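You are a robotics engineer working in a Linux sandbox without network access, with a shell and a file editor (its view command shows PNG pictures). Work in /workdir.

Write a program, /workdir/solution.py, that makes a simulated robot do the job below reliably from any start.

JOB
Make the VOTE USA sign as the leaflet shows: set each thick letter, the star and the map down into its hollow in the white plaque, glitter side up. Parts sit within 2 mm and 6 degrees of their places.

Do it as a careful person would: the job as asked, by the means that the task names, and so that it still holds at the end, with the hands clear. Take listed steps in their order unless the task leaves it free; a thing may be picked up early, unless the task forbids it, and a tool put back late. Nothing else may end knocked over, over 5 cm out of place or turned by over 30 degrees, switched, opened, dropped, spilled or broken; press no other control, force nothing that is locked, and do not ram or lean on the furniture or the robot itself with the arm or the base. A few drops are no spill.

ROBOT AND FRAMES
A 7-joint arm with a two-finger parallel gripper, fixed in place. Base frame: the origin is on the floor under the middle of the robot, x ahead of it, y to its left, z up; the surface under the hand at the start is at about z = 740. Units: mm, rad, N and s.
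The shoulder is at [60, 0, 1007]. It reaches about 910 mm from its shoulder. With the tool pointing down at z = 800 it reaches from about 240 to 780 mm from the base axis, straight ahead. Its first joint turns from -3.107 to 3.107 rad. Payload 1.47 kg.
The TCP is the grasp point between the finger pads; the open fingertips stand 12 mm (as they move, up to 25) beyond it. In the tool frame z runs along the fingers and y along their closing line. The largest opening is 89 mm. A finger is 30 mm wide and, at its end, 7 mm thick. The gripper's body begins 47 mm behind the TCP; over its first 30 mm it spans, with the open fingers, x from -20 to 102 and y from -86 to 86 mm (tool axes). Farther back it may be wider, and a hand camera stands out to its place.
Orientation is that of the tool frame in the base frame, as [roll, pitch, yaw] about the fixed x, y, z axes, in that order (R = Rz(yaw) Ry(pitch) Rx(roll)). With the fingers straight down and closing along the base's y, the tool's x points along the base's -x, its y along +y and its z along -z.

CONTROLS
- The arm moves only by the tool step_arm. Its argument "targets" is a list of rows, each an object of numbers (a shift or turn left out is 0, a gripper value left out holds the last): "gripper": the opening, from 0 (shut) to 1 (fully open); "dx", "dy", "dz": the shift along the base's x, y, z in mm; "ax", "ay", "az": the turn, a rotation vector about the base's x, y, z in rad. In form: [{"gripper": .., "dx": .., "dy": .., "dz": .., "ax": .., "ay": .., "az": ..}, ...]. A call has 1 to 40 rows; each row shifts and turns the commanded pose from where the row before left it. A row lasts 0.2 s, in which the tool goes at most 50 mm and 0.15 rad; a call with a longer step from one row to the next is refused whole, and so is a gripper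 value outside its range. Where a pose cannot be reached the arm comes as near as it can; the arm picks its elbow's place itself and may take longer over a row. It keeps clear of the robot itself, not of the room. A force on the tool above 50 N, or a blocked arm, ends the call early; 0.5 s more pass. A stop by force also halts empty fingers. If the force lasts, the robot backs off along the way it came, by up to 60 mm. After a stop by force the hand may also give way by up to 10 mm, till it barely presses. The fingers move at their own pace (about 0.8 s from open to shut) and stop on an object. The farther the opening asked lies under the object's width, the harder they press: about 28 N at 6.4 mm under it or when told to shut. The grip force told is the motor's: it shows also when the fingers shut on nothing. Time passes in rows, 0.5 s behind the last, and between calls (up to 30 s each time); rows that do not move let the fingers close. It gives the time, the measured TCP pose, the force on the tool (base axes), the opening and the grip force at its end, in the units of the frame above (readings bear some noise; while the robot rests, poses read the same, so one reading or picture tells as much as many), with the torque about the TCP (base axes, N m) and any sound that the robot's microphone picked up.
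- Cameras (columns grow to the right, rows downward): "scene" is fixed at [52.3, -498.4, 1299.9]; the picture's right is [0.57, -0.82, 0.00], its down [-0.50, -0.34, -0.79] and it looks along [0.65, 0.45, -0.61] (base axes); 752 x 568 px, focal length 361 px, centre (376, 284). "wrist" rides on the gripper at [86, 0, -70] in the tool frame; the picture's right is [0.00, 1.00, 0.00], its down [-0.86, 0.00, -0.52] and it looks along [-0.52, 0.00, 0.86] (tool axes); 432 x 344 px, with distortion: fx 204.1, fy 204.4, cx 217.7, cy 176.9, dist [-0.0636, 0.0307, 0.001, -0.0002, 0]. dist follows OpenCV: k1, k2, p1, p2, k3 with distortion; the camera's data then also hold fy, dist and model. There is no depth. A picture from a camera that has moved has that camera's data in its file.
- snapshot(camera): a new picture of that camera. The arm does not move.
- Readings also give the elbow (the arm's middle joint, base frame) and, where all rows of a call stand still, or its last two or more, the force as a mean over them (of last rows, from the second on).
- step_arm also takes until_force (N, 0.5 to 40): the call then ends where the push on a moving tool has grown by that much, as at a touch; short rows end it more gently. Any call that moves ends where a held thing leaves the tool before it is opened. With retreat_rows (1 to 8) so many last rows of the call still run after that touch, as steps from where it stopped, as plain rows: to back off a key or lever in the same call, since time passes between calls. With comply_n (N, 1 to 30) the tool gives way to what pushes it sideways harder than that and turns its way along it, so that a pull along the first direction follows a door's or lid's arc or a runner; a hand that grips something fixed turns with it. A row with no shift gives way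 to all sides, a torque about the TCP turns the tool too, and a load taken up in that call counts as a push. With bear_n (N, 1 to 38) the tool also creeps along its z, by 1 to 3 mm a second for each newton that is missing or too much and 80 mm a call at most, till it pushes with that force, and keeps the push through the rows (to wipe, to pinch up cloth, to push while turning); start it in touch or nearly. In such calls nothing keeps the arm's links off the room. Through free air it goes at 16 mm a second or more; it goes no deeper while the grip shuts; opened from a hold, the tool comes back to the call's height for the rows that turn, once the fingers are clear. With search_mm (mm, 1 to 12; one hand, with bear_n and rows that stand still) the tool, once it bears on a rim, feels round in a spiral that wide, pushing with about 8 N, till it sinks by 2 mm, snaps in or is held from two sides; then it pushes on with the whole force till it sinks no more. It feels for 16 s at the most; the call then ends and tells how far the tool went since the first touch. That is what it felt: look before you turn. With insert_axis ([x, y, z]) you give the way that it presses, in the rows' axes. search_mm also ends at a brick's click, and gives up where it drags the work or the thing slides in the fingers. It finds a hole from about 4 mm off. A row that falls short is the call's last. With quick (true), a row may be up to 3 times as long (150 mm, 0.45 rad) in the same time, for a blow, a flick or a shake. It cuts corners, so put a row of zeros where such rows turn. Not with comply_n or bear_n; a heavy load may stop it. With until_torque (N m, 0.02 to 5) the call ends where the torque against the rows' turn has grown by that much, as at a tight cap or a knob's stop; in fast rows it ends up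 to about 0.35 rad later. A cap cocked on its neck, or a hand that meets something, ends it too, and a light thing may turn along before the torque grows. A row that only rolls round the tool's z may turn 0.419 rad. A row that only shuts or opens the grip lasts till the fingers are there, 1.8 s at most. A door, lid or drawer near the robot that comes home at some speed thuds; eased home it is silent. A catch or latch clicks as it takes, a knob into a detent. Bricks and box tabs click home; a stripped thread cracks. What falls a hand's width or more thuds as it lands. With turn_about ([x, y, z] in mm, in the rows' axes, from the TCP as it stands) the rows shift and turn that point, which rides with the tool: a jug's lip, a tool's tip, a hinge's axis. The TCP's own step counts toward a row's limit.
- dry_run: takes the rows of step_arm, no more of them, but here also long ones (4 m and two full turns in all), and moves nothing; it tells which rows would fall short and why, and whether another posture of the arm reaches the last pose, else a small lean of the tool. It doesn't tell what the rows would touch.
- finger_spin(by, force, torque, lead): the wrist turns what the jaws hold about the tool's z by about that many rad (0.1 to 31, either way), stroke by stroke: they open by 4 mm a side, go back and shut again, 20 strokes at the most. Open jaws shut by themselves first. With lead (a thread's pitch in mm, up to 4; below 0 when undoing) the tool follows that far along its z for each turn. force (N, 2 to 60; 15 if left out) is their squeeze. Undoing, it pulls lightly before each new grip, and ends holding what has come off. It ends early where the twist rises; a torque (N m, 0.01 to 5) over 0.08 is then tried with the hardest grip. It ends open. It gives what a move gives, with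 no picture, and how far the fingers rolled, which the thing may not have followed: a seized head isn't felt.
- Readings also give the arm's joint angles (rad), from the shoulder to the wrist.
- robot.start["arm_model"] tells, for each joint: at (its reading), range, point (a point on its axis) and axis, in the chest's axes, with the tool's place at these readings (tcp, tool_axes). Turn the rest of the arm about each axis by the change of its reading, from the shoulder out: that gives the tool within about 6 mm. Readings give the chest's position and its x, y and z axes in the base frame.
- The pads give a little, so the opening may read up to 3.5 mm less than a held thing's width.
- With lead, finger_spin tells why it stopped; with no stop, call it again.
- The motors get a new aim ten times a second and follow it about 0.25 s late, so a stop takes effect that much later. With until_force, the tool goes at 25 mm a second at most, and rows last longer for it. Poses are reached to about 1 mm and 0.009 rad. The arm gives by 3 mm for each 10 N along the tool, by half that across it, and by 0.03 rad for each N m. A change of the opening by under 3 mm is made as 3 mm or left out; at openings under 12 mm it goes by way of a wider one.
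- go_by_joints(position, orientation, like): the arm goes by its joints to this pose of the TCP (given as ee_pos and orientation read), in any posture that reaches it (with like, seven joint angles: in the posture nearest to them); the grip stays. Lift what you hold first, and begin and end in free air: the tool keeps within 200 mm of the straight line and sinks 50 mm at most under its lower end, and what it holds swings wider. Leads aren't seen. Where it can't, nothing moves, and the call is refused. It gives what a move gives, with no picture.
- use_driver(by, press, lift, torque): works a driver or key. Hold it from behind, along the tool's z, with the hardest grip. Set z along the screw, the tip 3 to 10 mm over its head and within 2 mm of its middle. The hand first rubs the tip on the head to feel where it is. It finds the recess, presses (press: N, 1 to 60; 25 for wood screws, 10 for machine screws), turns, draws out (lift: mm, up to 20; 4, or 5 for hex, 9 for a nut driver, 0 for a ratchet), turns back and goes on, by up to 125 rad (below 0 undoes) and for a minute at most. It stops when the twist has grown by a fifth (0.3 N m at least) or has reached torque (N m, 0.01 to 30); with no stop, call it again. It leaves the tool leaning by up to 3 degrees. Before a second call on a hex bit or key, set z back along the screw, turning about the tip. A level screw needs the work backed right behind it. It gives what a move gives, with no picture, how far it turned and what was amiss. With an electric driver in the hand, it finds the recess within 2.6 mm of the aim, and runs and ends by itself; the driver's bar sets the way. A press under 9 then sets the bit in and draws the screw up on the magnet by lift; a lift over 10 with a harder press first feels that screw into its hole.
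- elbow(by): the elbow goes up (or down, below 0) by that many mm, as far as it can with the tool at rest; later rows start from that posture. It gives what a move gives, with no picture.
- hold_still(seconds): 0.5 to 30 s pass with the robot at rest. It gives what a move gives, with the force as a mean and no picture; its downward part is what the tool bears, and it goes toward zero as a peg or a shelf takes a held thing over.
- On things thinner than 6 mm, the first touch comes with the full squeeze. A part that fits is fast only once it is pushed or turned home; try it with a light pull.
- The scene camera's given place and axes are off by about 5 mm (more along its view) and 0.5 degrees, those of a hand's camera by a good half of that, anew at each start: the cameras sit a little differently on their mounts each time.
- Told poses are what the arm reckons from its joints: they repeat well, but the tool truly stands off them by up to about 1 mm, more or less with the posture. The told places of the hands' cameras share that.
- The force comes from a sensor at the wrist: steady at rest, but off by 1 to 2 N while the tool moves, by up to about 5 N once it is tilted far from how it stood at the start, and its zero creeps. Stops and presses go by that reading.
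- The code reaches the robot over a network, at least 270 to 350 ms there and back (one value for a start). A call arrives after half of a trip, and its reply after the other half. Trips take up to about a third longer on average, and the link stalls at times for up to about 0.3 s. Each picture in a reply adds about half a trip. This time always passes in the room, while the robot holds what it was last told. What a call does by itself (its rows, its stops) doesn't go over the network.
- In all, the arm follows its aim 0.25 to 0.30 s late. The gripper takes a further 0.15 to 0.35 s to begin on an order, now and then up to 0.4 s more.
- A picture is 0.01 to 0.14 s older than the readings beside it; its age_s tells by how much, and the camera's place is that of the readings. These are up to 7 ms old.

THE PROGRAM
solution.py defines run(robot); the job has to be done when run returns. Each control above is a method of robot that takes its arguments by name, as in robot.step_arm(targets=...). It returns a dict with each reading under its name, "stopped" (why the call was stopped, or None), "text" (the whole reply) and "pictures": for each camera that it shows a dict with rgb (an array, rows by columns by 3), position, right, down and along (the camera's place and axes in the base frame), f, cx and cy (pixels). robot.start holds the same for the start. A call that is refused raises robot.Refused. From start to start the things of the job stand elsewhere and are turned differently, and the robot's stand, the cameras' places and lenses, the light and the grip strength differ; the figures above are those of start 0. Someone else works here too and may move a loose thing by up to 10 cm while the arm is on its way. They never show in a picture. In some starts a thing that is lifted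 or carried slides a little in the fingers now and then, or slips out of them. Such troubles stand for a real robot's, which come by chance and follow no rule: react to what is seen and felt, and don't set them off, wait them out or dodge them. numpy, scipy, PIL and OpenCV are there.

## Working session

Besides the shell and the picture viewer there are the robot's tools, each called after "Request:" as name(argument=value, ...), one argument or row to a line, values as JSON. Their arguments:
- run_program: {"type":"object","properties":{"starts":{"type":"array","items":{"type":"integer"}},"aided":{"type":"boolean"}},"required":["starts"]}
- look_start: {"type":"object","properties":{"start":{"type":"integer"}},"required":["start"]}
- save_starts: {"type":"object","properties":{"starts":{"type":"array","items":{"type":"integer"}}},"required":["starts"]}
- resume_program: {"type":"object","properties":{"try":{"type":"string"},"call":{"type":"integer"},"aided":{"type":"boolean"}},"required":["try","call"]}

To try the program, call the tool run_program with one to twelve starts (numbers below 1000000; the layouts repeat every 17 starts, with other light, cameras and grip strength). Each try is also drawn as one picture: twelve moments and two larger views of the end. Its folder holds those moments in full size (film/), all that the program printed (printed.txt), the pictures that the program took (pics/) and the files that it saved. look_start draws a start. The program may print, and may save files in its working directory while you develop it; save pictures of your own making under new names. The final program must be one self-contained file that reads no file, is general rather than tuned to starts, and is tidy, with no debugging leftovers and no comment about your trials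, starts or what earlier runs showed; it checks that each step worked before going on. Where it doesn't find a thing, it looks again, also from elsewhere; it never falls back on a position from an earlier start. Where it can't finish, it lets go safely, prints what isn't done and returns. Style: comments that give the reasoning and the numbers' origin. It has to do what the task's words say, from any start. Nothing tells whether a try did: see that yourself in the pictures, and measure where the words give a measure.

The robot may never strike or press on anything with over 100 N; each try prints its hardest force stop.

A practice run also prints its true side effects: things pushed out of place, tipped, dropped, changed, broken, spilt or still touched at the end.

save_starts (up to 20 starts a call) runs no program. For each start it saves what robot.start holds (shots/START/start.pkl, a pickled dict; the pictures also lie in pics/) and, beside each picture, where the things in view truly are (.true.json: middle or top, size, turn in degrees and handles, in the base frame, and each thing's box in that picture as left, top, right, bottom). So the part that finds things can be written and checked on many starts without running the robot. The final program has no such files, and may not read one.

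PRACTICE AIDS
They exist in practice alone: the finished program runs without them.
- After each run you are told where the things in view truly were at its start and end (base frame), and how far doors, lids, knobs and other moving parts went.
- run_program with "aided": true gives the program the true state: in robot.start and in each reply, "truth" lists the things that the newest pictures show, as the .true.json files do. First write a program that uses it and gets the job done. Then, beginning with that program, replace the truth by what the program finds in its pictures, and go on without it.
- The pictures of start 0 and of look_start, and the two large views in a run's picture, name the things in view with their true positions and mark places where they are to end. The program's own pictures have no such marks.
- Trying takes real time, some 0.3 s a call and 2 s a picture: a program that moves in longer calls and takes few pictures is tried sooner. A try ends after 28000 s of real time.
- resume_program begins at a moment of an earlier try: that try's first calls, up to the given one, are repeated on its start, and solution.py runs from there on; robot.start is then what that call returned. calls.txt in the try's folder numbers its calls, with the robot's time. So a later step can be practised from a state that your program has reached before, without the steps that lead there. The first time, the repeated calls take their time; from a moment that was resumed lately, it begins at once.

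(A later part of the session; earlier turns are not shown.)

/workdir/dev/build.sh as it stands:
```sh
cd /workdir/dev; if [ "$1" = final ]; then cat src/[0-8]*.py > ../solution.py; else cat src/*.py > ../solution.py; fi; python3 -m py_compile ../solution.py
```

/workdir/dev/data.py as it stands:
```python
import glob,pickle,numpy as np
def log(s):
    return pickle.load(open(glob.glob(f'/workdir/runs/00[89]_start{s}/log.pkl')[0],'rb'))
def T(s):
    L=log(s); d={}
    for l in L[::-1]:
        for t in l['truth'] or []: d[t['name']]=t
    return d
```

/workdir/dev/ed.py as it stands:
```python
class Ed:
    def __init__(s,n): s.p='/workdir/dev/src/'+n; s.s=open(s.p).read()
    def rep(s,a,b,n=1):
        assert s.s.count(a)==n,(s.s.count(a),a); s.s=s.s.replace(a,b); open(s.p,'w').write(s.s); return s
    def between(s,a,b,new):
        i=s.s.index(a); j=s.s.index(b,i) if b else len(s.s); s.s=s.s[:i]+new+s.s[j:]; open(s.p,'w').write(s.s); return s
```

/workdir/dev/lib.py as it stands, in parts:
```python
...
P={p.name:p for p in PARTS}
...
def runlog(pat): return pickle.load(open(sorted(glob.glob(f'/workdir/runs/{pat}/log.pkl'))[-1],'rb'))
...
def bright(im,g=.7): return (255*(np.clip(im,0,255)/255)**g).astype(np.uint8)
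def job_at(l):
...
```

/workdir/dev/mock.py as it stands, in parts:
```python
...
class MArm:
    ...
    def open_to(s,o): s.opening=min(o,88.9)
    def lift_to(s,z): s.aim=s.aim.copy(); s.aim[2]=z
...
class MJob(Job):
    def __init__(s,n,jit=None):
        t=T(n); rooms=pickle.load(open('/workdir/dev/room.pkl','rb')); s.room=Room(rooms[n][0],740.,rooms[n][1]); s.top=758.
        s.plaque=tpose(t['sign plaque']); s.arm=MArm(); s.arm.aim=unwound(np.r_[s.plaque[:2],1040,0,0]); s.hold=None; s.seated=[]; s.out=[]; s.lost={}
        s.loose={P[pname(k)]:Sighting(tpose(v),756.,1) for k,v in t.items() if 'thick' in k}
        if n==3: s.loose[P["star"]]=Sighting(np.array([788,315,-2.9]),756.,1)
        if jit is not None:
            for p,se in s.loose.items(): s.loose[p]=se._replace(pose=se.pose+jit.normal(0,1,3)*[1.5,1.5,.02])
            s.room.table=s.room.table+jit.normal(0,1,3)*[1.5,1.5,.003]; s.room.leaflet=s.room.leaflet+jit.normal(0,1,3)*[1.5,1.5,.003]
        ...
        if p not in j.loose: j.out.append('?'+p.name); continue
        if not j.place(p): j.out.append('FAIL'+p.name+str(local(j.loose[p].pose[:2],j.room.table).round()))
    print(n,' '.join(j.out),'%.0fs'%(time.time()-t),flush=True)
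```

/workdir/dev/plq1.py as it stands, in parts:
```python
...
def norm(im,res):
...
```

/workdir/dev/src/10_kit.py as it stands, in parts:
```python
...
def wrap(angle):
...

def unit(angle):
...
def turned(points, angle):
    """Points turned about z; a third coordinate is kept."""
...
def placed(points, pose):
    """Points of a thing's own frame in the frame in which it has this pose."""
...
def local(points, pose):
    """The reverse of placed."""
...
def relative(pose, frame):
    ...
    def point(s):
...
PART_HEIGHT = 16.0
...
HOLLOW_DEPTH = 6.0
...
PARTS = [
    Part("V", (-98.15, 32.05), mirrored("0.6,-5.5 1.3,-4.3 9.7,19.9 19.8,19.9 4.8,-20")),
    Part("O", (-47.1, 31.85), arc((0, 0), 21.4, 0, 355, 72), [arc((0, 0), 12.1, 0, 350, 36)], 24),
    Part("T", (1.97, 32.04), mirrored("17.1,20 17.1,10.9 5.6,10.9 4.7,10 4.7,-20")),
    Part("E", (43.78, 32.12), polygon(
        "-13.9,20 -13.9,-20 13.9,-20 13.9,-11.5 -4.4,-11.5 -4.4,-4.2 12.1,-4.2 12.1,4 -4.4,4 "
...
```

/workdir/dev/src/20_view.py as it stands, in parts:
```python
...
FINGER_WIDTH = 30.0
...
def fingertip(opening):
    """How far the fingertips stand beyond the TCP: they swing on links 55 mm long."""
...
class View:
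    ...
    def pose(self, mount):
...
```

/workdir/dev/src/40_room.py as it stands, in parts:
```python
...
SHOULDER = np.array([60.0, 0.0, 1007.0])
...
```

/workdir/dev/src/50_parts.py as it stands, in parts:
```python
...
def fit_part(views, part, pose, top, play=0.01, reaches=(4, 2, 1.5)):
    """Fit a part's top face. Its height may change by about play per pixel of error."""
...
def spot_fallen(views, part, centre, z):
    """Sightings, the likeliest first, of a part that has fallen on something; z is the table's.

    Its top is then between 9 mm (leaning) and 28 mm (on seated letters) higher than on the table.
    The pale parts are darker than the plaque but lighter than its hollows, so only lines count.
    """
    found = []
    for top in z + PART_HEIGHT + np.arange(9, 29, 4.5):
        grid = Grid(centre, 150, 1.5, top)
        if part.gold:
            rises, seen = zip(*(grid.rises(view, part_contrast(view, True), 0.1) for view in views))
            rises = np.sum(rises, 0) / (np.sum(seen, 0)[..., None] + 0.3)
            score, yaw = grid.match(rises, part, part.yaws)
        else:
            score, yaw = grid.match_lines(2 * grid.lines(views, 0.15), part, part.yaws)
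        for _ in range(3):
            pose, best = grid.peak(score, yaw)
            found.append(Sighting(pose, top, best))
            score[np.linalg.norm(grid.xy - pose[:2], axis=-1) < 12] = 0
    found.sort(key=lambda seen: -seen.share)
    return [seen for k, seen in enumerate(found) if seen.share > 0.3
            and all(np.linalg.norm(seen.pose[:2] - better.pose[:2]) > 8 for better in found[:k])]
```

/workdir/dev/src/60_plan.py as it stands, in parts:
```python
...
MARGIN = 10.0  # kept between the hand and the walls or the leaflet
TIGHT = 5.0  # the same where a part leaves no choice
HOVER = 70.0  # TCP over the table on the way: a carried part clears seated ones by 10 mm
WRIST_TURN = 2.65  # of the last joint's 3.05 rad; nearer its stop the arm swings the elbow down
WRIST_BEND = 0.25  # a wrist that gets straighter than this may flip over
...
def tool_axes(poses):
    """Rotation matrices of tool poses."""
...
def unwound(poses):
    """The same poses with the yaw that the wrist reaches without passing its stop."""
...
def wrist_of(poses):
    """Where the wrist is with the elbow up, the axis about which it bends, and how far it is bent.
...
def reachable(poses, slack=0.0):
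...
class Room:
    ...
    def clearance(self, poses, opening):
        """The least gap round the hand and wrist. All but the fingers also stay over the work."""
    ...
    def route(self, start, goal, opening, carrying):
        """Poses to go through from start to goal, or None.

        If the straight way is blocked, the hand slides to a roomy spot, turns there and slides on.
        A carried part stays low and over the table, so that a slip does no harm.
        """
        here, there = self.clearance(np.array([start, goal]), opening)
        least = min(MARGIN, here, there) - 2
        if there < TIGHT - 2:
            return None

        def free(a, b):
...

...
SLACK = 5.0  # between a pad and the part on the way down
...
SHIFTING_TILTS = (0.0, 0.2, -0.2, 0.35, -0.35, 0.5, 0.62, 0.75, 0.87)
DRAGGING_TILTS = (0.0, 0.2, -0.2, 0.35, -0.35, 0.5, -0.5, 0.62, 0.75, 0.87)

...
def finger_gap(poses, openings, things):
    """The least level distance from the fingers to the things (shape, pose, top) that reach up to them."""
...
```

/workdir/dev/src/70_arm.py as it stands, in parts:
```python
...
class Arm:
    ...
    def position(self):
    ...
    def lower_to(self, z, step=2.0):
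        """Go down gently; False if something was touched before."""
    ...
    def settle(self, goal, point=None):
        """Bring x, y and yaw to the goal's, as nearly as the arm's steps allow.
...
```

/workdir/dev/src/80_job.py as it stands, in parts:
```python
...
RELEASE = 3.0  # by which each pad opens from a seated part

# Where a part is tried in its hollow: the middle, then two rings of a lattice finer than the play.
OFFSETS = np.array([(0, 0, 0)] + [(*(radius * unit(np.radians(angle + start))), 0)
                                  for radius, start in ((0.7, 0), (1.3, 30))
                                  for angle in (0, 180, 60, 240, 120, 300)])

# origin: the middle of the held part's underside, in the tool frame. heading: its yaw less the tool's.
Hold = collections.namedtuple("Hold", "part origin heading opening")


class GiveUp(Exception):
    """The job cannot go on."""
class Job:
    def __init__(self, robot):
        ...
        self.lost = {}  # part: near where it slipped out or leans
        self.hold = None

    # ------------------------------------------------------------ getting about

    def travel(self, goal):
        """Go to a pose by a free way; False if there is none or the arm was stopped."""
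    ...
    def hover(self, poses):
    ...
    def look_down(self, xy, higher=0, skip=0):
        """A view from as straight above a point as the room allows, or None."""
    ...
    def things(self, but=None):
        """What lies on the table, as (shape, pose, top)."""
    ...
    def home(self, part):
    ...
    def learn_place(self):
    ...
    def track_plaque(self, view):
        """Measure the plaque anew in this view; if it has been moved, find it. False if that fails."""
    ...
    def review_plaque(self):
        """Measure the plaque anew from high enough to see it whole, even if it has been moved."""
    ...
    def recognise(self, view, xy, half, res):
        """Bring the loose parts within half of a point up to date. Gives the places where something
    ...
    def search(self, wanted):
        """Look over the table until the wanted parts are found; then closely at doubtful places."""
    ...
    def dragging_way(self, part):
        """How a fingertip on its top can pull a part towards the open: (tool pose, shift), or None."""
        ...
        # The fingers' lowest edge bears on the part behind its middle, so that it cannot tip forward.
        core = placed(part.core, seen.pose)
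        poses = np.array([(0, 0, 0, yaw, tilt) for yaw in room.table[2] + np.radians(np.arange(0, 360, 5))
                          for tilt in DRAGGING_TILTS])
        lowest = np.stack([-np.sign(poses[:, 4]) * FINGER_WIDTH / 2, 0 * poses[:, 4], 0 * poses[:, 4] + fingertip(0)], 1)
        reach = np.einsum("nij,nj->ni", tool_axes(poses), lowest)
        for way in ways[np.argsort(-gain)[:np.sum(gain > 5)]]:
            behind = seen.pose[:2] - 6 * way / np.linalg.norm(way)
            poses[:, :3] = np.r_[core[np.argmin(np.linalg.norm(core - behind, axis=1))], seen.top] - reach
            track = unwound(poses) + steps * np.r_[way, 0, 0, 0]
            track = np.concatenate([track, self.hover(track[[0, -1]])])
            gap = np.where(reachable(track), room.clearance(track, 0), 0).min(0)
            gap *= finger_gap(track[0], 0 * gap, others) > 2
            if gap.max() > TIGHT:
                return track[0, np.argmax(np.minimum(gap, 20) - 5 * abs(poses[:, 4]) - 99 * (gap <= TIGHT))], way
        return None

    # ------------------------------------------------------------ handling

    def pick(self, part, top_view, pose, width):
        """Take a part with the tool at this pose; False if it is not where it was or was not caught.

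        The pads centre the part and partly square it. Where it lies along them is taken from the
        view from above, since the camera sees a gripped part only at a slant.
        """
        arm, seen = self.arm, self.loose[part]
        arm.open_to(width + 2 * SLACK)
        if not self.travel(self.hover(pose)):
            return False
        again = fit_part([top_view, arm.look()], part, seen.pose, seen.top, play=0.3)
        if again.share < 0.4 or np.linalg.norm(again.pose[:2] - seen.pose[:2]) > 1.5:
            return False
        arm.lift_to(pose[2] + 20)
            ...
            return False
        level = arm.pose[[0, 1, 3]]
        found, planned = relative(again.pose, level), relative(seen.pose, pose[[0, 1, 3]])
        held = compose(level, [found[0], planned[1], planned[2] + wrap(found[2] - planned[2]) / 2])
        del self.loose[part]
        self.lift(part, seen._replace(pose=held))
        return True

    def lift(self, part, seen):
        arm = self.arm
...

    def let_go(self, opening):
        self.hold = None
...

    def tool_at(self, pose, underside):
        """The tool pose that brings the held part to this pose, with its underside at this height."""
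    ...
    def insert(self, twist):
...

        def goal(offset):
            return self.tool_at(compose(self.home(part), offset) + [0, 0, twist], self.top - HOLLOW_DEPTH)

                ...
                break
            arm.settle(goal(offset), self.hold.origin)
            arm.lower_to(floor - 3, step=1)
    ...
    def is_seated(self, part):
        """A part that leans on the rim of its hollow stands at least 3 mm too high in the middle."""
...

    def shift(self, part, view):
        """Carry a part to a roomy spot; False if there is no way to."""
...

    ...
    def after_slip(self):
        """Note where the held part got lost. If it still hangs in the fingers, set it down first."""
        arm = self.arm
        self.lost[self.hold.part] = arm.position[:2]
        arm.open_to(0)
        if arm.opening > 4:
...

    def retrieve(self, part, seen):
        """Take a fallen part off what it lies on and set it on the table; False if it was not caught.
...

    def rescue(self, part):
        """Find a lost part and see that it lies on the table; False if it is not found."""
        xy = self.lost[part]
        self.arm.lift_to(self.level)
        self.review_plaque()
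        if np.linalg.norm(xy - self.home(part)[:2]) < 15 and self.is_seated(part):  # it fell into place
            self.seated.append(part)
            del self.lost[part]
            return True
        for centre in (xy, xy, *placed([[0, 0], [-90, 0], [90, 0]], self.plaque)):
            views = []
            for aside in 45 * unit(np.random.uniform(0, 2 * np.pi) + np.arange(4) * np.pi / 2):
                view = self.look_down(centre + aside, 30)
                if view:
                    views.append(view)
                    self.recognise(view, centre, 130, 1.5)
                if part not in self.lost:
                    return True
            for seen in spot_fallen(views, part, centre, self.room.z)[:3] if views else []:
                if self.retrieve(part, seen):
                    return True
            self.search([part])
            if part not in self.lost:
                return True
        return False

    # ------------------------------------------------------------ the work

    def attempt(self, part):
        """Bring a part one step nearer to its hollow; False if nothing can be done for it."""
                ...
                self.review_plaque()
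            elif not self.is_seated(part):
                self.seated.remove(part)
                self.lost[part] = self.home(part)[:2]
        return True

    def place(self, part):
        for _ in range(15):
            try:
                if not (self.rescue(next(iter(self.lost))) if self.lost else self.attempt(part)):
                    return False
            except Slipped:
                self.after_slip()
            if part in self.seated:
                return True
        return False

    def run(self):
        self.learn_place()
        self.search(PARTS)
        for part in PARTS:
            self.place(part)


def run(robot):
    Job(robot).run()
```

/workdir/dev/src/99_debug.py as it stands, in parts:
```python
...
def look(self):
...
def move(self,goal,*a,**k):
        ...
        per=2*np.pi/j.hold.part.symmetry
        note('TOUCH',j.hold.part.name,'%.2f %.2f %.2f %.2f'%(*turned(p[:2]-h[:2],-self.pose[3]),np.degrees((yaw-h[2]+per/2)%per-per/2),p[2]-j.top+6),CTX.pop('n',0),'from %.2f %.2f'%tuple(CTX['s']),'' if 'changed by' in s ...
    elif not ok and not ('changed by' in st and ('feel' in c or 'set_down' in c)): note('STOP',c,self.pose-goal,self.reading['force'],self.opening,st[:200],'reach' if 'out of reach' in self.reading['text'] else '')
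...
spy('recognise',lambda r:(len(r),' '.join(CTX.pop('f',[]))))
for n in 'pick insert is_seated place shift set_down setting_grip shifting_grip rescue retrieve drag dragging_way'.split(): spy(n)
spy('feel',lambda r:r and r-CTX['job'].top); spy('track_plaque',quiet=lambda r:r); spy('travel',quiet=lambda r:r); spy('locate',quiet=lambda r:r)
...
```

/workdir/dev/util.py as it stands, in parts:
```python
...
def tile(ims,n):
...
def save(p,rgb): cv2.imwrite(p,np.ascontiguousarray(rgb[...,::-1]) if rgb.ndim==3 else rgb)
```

```bash
cd /workdir/dev; cat > t27.py <<'E'
from lib import *
L=runlog('020_start37'); l=L[105]; j=job_at(l); r=j.room
print(r.table,r.leaflet,relative(r.leaflet,r.table),local(j.loose[P['star']].pose[:2],r.table),j.loose[P['star']], np.linalg.norm(j.loose[P['star']].pose[:2]-SHOULDER[:2]))
rooms=pickle.load(open('room.pkl','rb')); print(rooms[3], relative(rooms[3][1],rooms[3][0]), local(np.array([788,315]),rooms[3][0]),local(SHOULDER[:2],r.table))
seen=j.loose[P['star']]
poses = np.array([(0, 0, 0, yaw, tilt) for yaw in r.table[2] + np.radians(np.arange(0, 360, 5)) for tilt in np.arange(-.6,1.2,.1)])
lowest = np.stack([-np.sign(poses[:, 4]) * FINGER_WIDTH / 2, 0 * poses[:, 4], 0 * poses[:, 4] + fingertip(0)], 1)
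reach = np.einsum("nij,nj->ni", tool_axes(poses), lowest)
poses[:,:3]=np.r_[seen.pose[:2],seen.top]-reach; poses=unwound(poses)
for nm,ps in (('down',poses),('hover',j.hover(poses))):
    c=r.clearance(ps,0); ok=reachable(ps); w,h,b=wrist_of(ps); st=np.linalg.norm(w-SHOULDER,axis=1)
    for k in np.argsort(-c*reachable(ps,2))[:8]: print(nm,ok[k],'%.1f'%c[k],'yaw-table %.0f'%np.degrees(wrap(ps[k,3]-r.table[2])),'tilt %.1f st %.0f bend %.2f'%(ps[k,4],st[k],b[k]))
save('a.png',tile([cv2.resize(bright(L[104]['pic']['rgb']),None,fx=2,fy=2), cv2.resize(cv2.imread('../runs/020_start37/film/11_1713s.png')[...,::-1],(864,688))],2))
E
python3 t27.py
```

```text
[550.06  14.24  -0.79] [535.03 451.66  -0.82] [-321.52  296.96   -0.03] [-48.9  381.09] Sighting(pose=array([786.58, 317.03,   0.86]), top=np.float64(756.3330884361427), share=np.float64(0.8074534161490683)) 792.7336713611074
(array([553.37,  14.49,  -0.79]), array([534.69, 452.3 ,  -0.82])) [-323.1   296.02   -0.03] [-46.99 378.35] [-334.54 -358.39]
down False 6.8 yaw-table 90 tilt 0.7 st 597 bend 0.19
down False 6.0 yaw-table 95 tilt 0.4 st 641 bend 0.72
down True 5.6 yaw-table 90 tilt 0.6 st 604 bend 0.34
down True 5.2 yaw-table 90 tilt 0.5 st 619 bend 0.51
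down True 4.9 yaw-table 90 tilt 0.4 st 637 bend 0.69
down True 4.5 yaw-table 95 tilt 0.5 st 623 bend 0.54
down True 3.1 yaw-table 95 tilt 0.6 st 609 bend 0.38
down True 2.9 yaw-table 85 tilt 0.4 st 635 bend 0.67
hover False 10.9 yaw-table 90 tilt 0.7 st 593 bend 0.22
hover True 8.6 yaw-table 90 tilt 0.6 st 602 bend 0.38
hover False 6.5 yaw-table 85 tilt 0.7 st 589 bend 0.18
hover True 6.3 yaw-table 90 tilt 0.5 st 618 bend 0.54
hover False 6.0 yaw-table 95 tilt 0.4 st 640 bend 0.74
hover True 5.0 yaw-table 90 tilt 0.4 st 637 bend 0.72
hover True 4.5 yaw-table 95 tilt 0.5 st 622 bend 0.57
hover True 4.4 yaw-table 85 tilt 0.6 st 598 bend 0.34
```

View /workdir/dev/a.png

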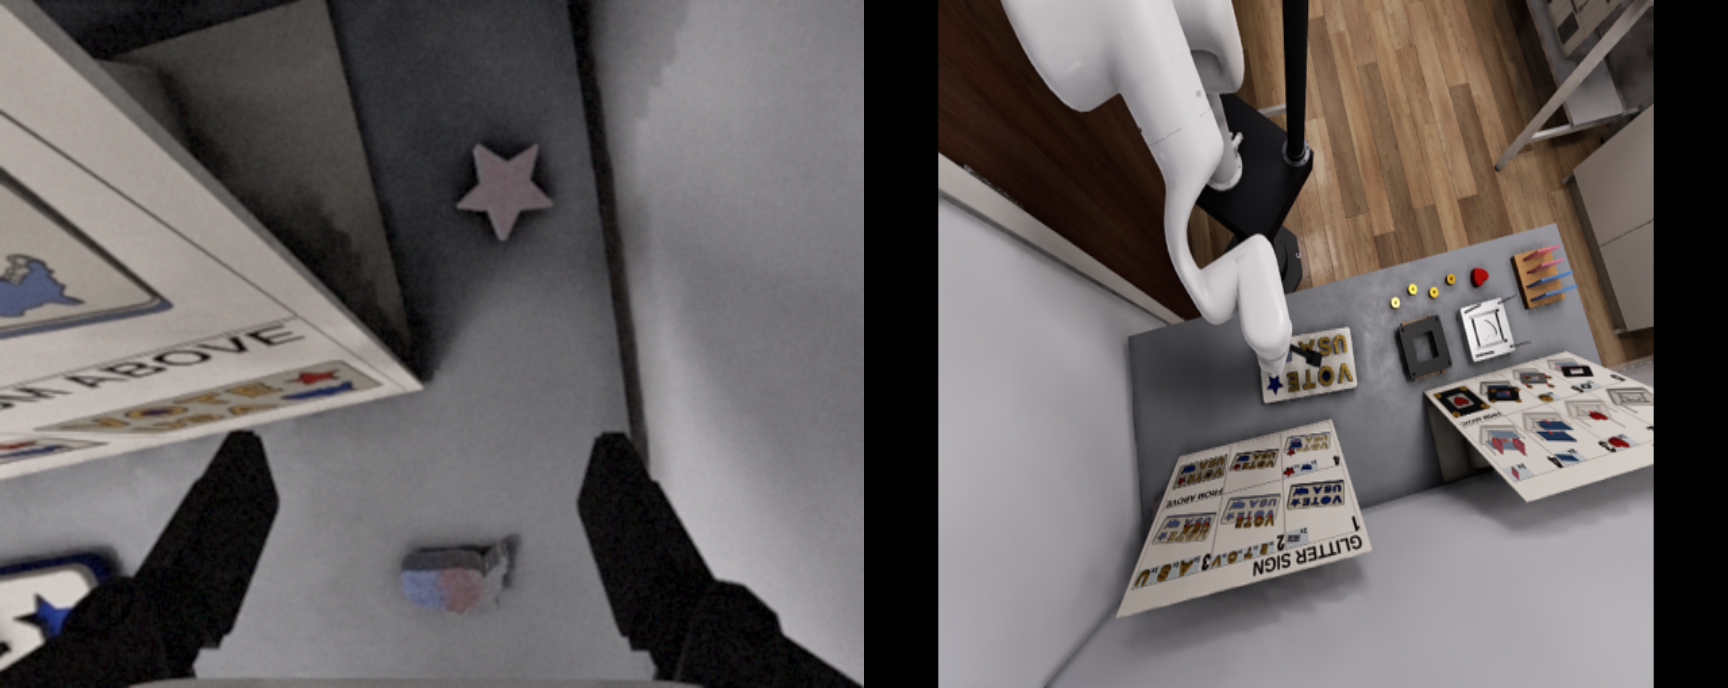

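```bash
cd /workdir/dev; cat > /tmp/e.py <<'E'
from ed import Ed
e=Ed('80_job.py')
e.between('# Where a part is tried in its hollow','# origin: the middle','''# Where a part is tried in its hollow: the middle, then two rings of a lattice finer than the play.
# The third number turns it, in mm at its farthest point.
OFFSETS = np.array([(0, 0, 0), (0.7, 0, 0), (-0.7, 0, 0), (0, 0, 0.7), (0, 0, -0.7)]
                   + [(*(0.7 * unit(np.radians(angle))), 0) for angle in (60, 240, 120, 300)]
                   + [(*(1.3 * unit(np.radians(angle))), 0) for angle in (30, 210, 150, 330, 90, 270)])

# How far a view of a held part overrules the grip's plan: along the pads, across them, and in yaw.
TRUST = np.array([0.7, 0.25, 0.5])

''')
e.between('    def pick(self','        arm, seen = self.arm, self.loose[part]\n        arm.open_to(width + 2 * SLACK)','''    def pick(self, part, top_view, pose, width):
        """Take a part with the tool at this pose; False if it is not where it was or was not caught."""
''')
e.rep('''        level = arm.pose[[0, 1, 3]]
''','''        level = arm.pose[[0, 1, 3]]  # the pads centre the part between them and partly square it
''')
e.rep('''        self.lift(part, seen._replace(pose=held))
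        return True
''','''        self.lift(part, seen._replace(pose=held))
        self.correct_hold(arm.look())
        return True
''')
e.rep('''    def let_go(self, opening):''','''    def correct_hold(self, view):
        """A part shifts by up to 2 mm as the pads shut on it, so see where it is in the fingers."""
        arm, hold = self.arm, self.hold
        origin = arm.position + arm.rotation @ hold.origin
        level = np.r_[origin[:2], arm.pose[3]]
        seen = fit_part([view], hold.part, level + [0, 0, hold.heading], origin[2] + PART_HEIGHT)
        if seen.share > 0.5:
            change = TRUST * relative(seen.pose - [0, 0, hold.heading], level)
            self.hold = hold._replace(origin=hold.origin + turned(change * [1, 1, 0], level[2]) @ arm.rotation,
                                      heading=hold.heading + change[2])

    def let_go(self, opening):''')
e.between('        def goal(offset):','            arm.settle(goal(offset)','''        def goal(offset=(0, 0, 0)):
            x, y, turn = offset
            pose = self.home(part) + np.r_[turned([x, y], arm.aim[3]), twist + turn / part.radius]
            return self.tool_at(pose, self.top - HOLLOW_DEPTH)

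        def sight():
            view = arm.look()
            if part.gold:  # a pale part does not stand out against the plaque
                self.correct_hold(view)
            return self.track_plaque(view)

        for _ in range(3):
            over = self.hover(goal())
            if not (self.travel(over) and sight()):
                return False
            if np.linalg.norm(self.hover(goal()) - over) < 5:
                break
        floor = goal()[2]
        arm.move(goal() + [0, 0, HOLLOW_DEPTH + 16, 0, 0])
        arm.lower_to(floor + HOLLOW_DEPTH + 2.5)
        for count, offset in enumerate(OFFSETS):
            if count % 5 == 0 and not sight():
                break
''')
e.between('''        core = placed(part.core, seen.pose)''','''    # ------------------------------------------------------------ handling''','''        core = placed(part.core, seen.pose)
        poses = np.array([(0, 0, 0, yaw, tilt) for yaw in room.table[2] + np.radians(np.arange(0, 360, 2.5))
                          for tilt in DRAGGING_TILTS])
        lowest = np.stack([-np.sign(poses[:, 4]) * FINGER_WIDTH / 2, 0 * poses[:, 4], 0 * poses[:, 4] + fingertip(0)], 1)
        poses[:, :3] = [0, 0, seen.top] - np.einsum("nij,nj->ni", tool_axes(poses), lowest)

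        def gaps(poses):
            return np.where(reachable(poses), room.clearance(poses, 0), 0)

        for way in ways[np.argsort(-gain)[:np.sum(gain > 5)]]:
            spots = placed([(-6, aside) for aside in (0, -2.5, 2.5, -5, 5)], np.r_[seen.pose[:2], np.arctan2(*way[::-1])])
            spots = core[np.argmin(np.linalg.norm(core - spots[:, None], axis=-1), 1)]
            starts = unwound(np.vstack([poses + np.r_[spot, 0, 0, 0] for spot in spots]))
            starts = starts[gaps(starts) > TIGHTEST]
            track = starts + steps * np.r_[way, 0, 0, 0]
            gap = gaps(np.concatenate([track, self.hover(track[[0, -1]])])).min(0)
            good = (gap > TIGHTEST) & (finger_gap(starts, 0 * gap, others) > 2)
            if good.any():
                aside = abs(local(starts[:, :2], seen.pose * [1, 1, 0] + [0, 0, np.arctan2(*way[::-1])])[:, 1])
                return starts[good][np.argmax((np.minimum(gap, 20) - 5 * abs(starts[:, 4]) - 0.2 * aside)[good])], way
        return None

''')
e.between('    def rescue(self, part):','    # ------------------------------------------------------------ the work','''    def rescue(self, part):
        """Find a lost part and see that it lies on the table; False if it is not found."""
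        xy = self.lost[part]
        self.arm.lift_to(self.level)
        self.review_plaque()
        if np.linalg.norm(xy - self.home(part)[:2]) < 15 and self.is_seated(part):  # it fell into place
            self.seated.append(part)
            del self.lost[part]
            return True
        for turn, centre in enumerate((xy, xy, *placed([[0, 0], [-90, 0], [90, 0]], self.plaque))):
            views = []
            for aside in 45 * unit(0.7 * turn + np.arange(4) * np.pi / 2):
                view = self.look_down(centre + aside, 30)
                if view:
                    views.append(view)
                    self.recognise(view, centre, 130, 1.5)
                if part not in self.lost:
                    return True
            for seen in spot_fallen(views, part, centre, self.room.z)[:3] if views else []:
                mistaken = any(np.linalg.norm(seen.pose[:2] - pose[:2]) < 20 and seen.top < top + 8
                               for _, pose, top in self.things()[1:])
                if not mistaken and self.retrieve(part, seen):
                    return True
            self.search([part])
            if part not in self.lost:
                return True
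        return False

''')
e.between('    def place(self, part):',None,'''    def place(self, part):
        """Work on a part until it sits in its hollow; whatever slips out on the way is fetched first."""
        for _ in range(15):
            fallen = [other for other in self.lost if other not in self.given_up]
            try:
                if fallen and not self.rescue(fallen[0]):
                    self.given_up.add(fallen[0])
                elif not fallen and not self.attempt(part):
                    return
            except Slipped:
                self.after_slip()
            if part in self.seated:
                return

    def check_again(self):
        """Feel the seated parts again, since what fell or was fetched may have loosened one."""
        self.review_plaque()
        for part in list(self.seated):
            self.confirm(part)
        self.disturbed = False

    def work(self):
        self.learn_place()
        self.search(PARTS)
        for _ in range(3):  # a part that was out of reach or out of sight may be found by now
            self.given_up.clear()
            for part in PARTS:
                if part not in self.seated:
                    self.place(part)
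            if self.disturbed:
                self.check_again()
            if len(self.seated) == len(PARTS):
                return

    def withdraw(self):
        """Leave nothing in the fingers, and take the hand up from the work."""
        arm = self.arm
        if self.hold:
            arm.gripped = None
            arm.lower_to(self.room.z + fingertip(0))
            self.let_go(arm.opening + 1.5 + 2 * RELEASE)
        if self.room:
            arm.lift_to(max(self.level, arm.aim[2]))
            self.look_down(self.plaque, 150)


def run(robot):
    job = Job(robot)
    try:
        job.work()
    except (GiveUp, robot.Refused) as reason:
        print("Stopped:", reason)
    job.withdraw()
    left = [part.name for part in PARTS if part not in job.seated]
    print("Not in the plaque: " + ", ".join(left) if left else "All nine parts sit in their hollows.")
''')
e.rep('''            elif not self.is_seated(part):
                self.seated.remove(part)
                self.lost[part] = self.home(part)[:2]
''','''            else:
                self.confirm(part)
''')
e.rep('''    def shift(self, part, view):''','''    def confirm(self, part):
        if not self.is_seated(part):
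            self.seated.remove(part)
            self.lost[part] = self.home(part)[:2]

    def shift(self, part, view):''')
e.rep('''        self.hold = None

    # ------------------------------------------------------------ getting about''','''        self.given_up = set()  # lost parts that were not found again
        self.disturbed = False  # something has fallen on the plaque or been fetched from it
        self.hold = None

    # ------------------------------------------------------------ getting about''')
e.rep('''        if not self.travel(self.hover(pose)):
            return False
        arm.lower_to(pose[2])
        arm.lift_to(arm.position[2] + 1)''','''        if not self.travel(self.hover(pose)):
            return False
        self.disturbed = True
        arm.lower_to(pose[2])
        arm.lift_to(arm.position[2] + 1)''')
e.rep('''        self.lost[self.hold.part] = arm.position[:2]
''','''        self.lost[self.hold.part], self.disturbed = arm.position[:2], True
''')
Ed('60_plan.py').rep('''TIGHT = 5.0  # the same where a part leaves no choice
''','''TIGHT = 5.0  # the same where a part leaves no choice
TIGHTEST = 3.5  # ... and where it lies in a lane that is hardly wider than the hand
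''').rep('if there < TIGHT - 2:','if there < TIGHTEST - 1:').rep('DRAGGING_TILTS = (0.0, 0.2, -0.2, 0.35, -0.35, 0.5, -0.5, 0.62, 0.75, 0.87)','DRAGGING_TILTS = (0.0, 0.2, -0.2, 0.35, -0.35, 0.45, 0.55, -0.5, 0.63, 0.75, 0.87)')
Ed('50_parts.py').rep('seen.share > 0.3','seen.share > 0.5')
Ed('99_debug.py').rep("'from %.2f %.2f'%tuple(CTX['s']),","'hold %.2f %.2f %.2f %.4f'%(*j.hold.origin,j.hold.heading),").rep("for n in 'pick insert is_seated place shift","for n in 'check_again pick insert is_seated shift")
E
python3 /tmp/e.py; sed -i 's/s.lost={}/s.lost={}; s.given_up=set()/; s/if not j.place(p): j.out/j.place(p)\n        if p not in j.seated: j.out/' mock.py; sh build.sh; python3 mock.py 5; cat >> t27.py <<'E'
t=time.time(); p=j.dragging_way(P['star']); print(p,r.clearance(p[0],0),time.time()-t)
E
python3 t27.py | tail -1
```

```text
0 V O T(0.2) E U(0.2) S A star map 1s
1 V O DRAGT(t0.8,[ 26. -31.],c11) T(0.9) >-450,69 T E U S A star(-0.2) map 1s
2 V(0.3) >-390,145 V O T E U S A star map 1s
3 V(-0.2) >-345,54 V O T E U S A DRAGstar(t0.5,[ -0. -80.],c7) star(-0.2) map 1s
4 V(-0.2) >-419,55 V O T E U S A star(-0.2) map 1s
5 V O T E(-0.2) U S(0.2) A star map 1s
6 V O T E U S(0.5) >-405,145 S A star(0.2) map 1s
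7 V >-495,69 V O T E U(0.2) S A star map 1s
8 V O T E U S A star map 1s
9 V(-0.3) >-465,54 V O T(0.5) >-480,55 T E U S A star map 1s
10 V O T E U S DRAGA(t0.5,[ 27. -75.],c7) A(0.2) star map 1s
11 V O T E(0.3) >-210,160 E U S A star(0.2) map 1s
12 V O T E U S A star map 1s
13 V O T E U S A(0.8) >-435,70 A star(-0.2) map 1s
14 V O T E(-0.2) U S(0.2) A star map 1s
15 V(0.2) >-465,54 V O T E U S A star map(0.5) >-314,55 map 1s
16 V O T E(-0.3) >-285,55 E U S A star map 1s
hover True 4.4 yaw-table 85 tilt 0.6 st 598 bend 0.34Traceback (most recent call last):
  File "/tmp/e.py", line 1, in <module>
    from ed import Ed
ModuleNotFoundError: No module named 'ed'
Traceback (most recent call last):
  File "/workdir/dev/t27.py", line 14, in <module>
    t=time.time(); p=j.dragging_way(P['star']); print(p,r.clearance(p[0],0),time.time()-t)
                                                                    ~^^^
TypeError: 'NoneType' object is not subscriptable
```

```bash
cd /workdir/dev; PYTHONPATH=. python3 /tmp/e.py; sh build.sh; for s in 5 50 500; do python3 mock.py $s | grep -E 'DRAG|FAIL|NO'; done;  python3 t27.py | tail -1; grep -c confirm src/80_job.py
```

```text
1 V O DRAGT(t0.9,[ 26. -31.],c22) T(0.9) >-450,69 T E U S A star(-0.2) map 2s
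3 V(-0.2) >-345,54 V O T E U S A DRAGstar(t0.5,[  -0. -130.],c9) star(-0.2) map 1s
10 V O T E U S DRAGA(t0.6,[ 27. -75.],c13) A(0.2) star map 1s
1 V O DRAGT(t0.9,[ 26. -31.],c18) T(0.9) >-450,69 T E U S A star(0.2) map 1s
3 V(-0.2) >-165,55 V O T E U S A DRAGstar(t0.5,[  -0. -130.],c10) star(-0.2) map 1s
10 V O T E U S DRAGA(t0.5,[ 40. -69.],c10) A(0.2) star map 1s
1 V O DRAGT(t0.8,[ 20. -35.],c18) T(0.8) >-450,70 T E U S A star(0.3) >-450,70 star map 2s
3 V(-0.2) >-165,54 V O T E U S A DRAGstar(t0.5,[   0. -130.],c10) star(-0.2) map 1s
10 V(-0.2) O T E U S DRAGA(t0.5,[ 27. -75.],c14) A(0.2) star map 1s
13 V O T E U S DRAGA(t0.6,[ -0. -80.],c16) A(0.3) >-435,70 A star(-0.2) map 1s
16 V O T DRAGE(t0.3,[ 27. -75.],c13) E(0.2) U S A star map 1s
(array([796.47, 320.3 , 784.71,   0.74,   0.45]), array([-92.41, -91.43])) 8.125741682267972 0.06987643241882324
3
```

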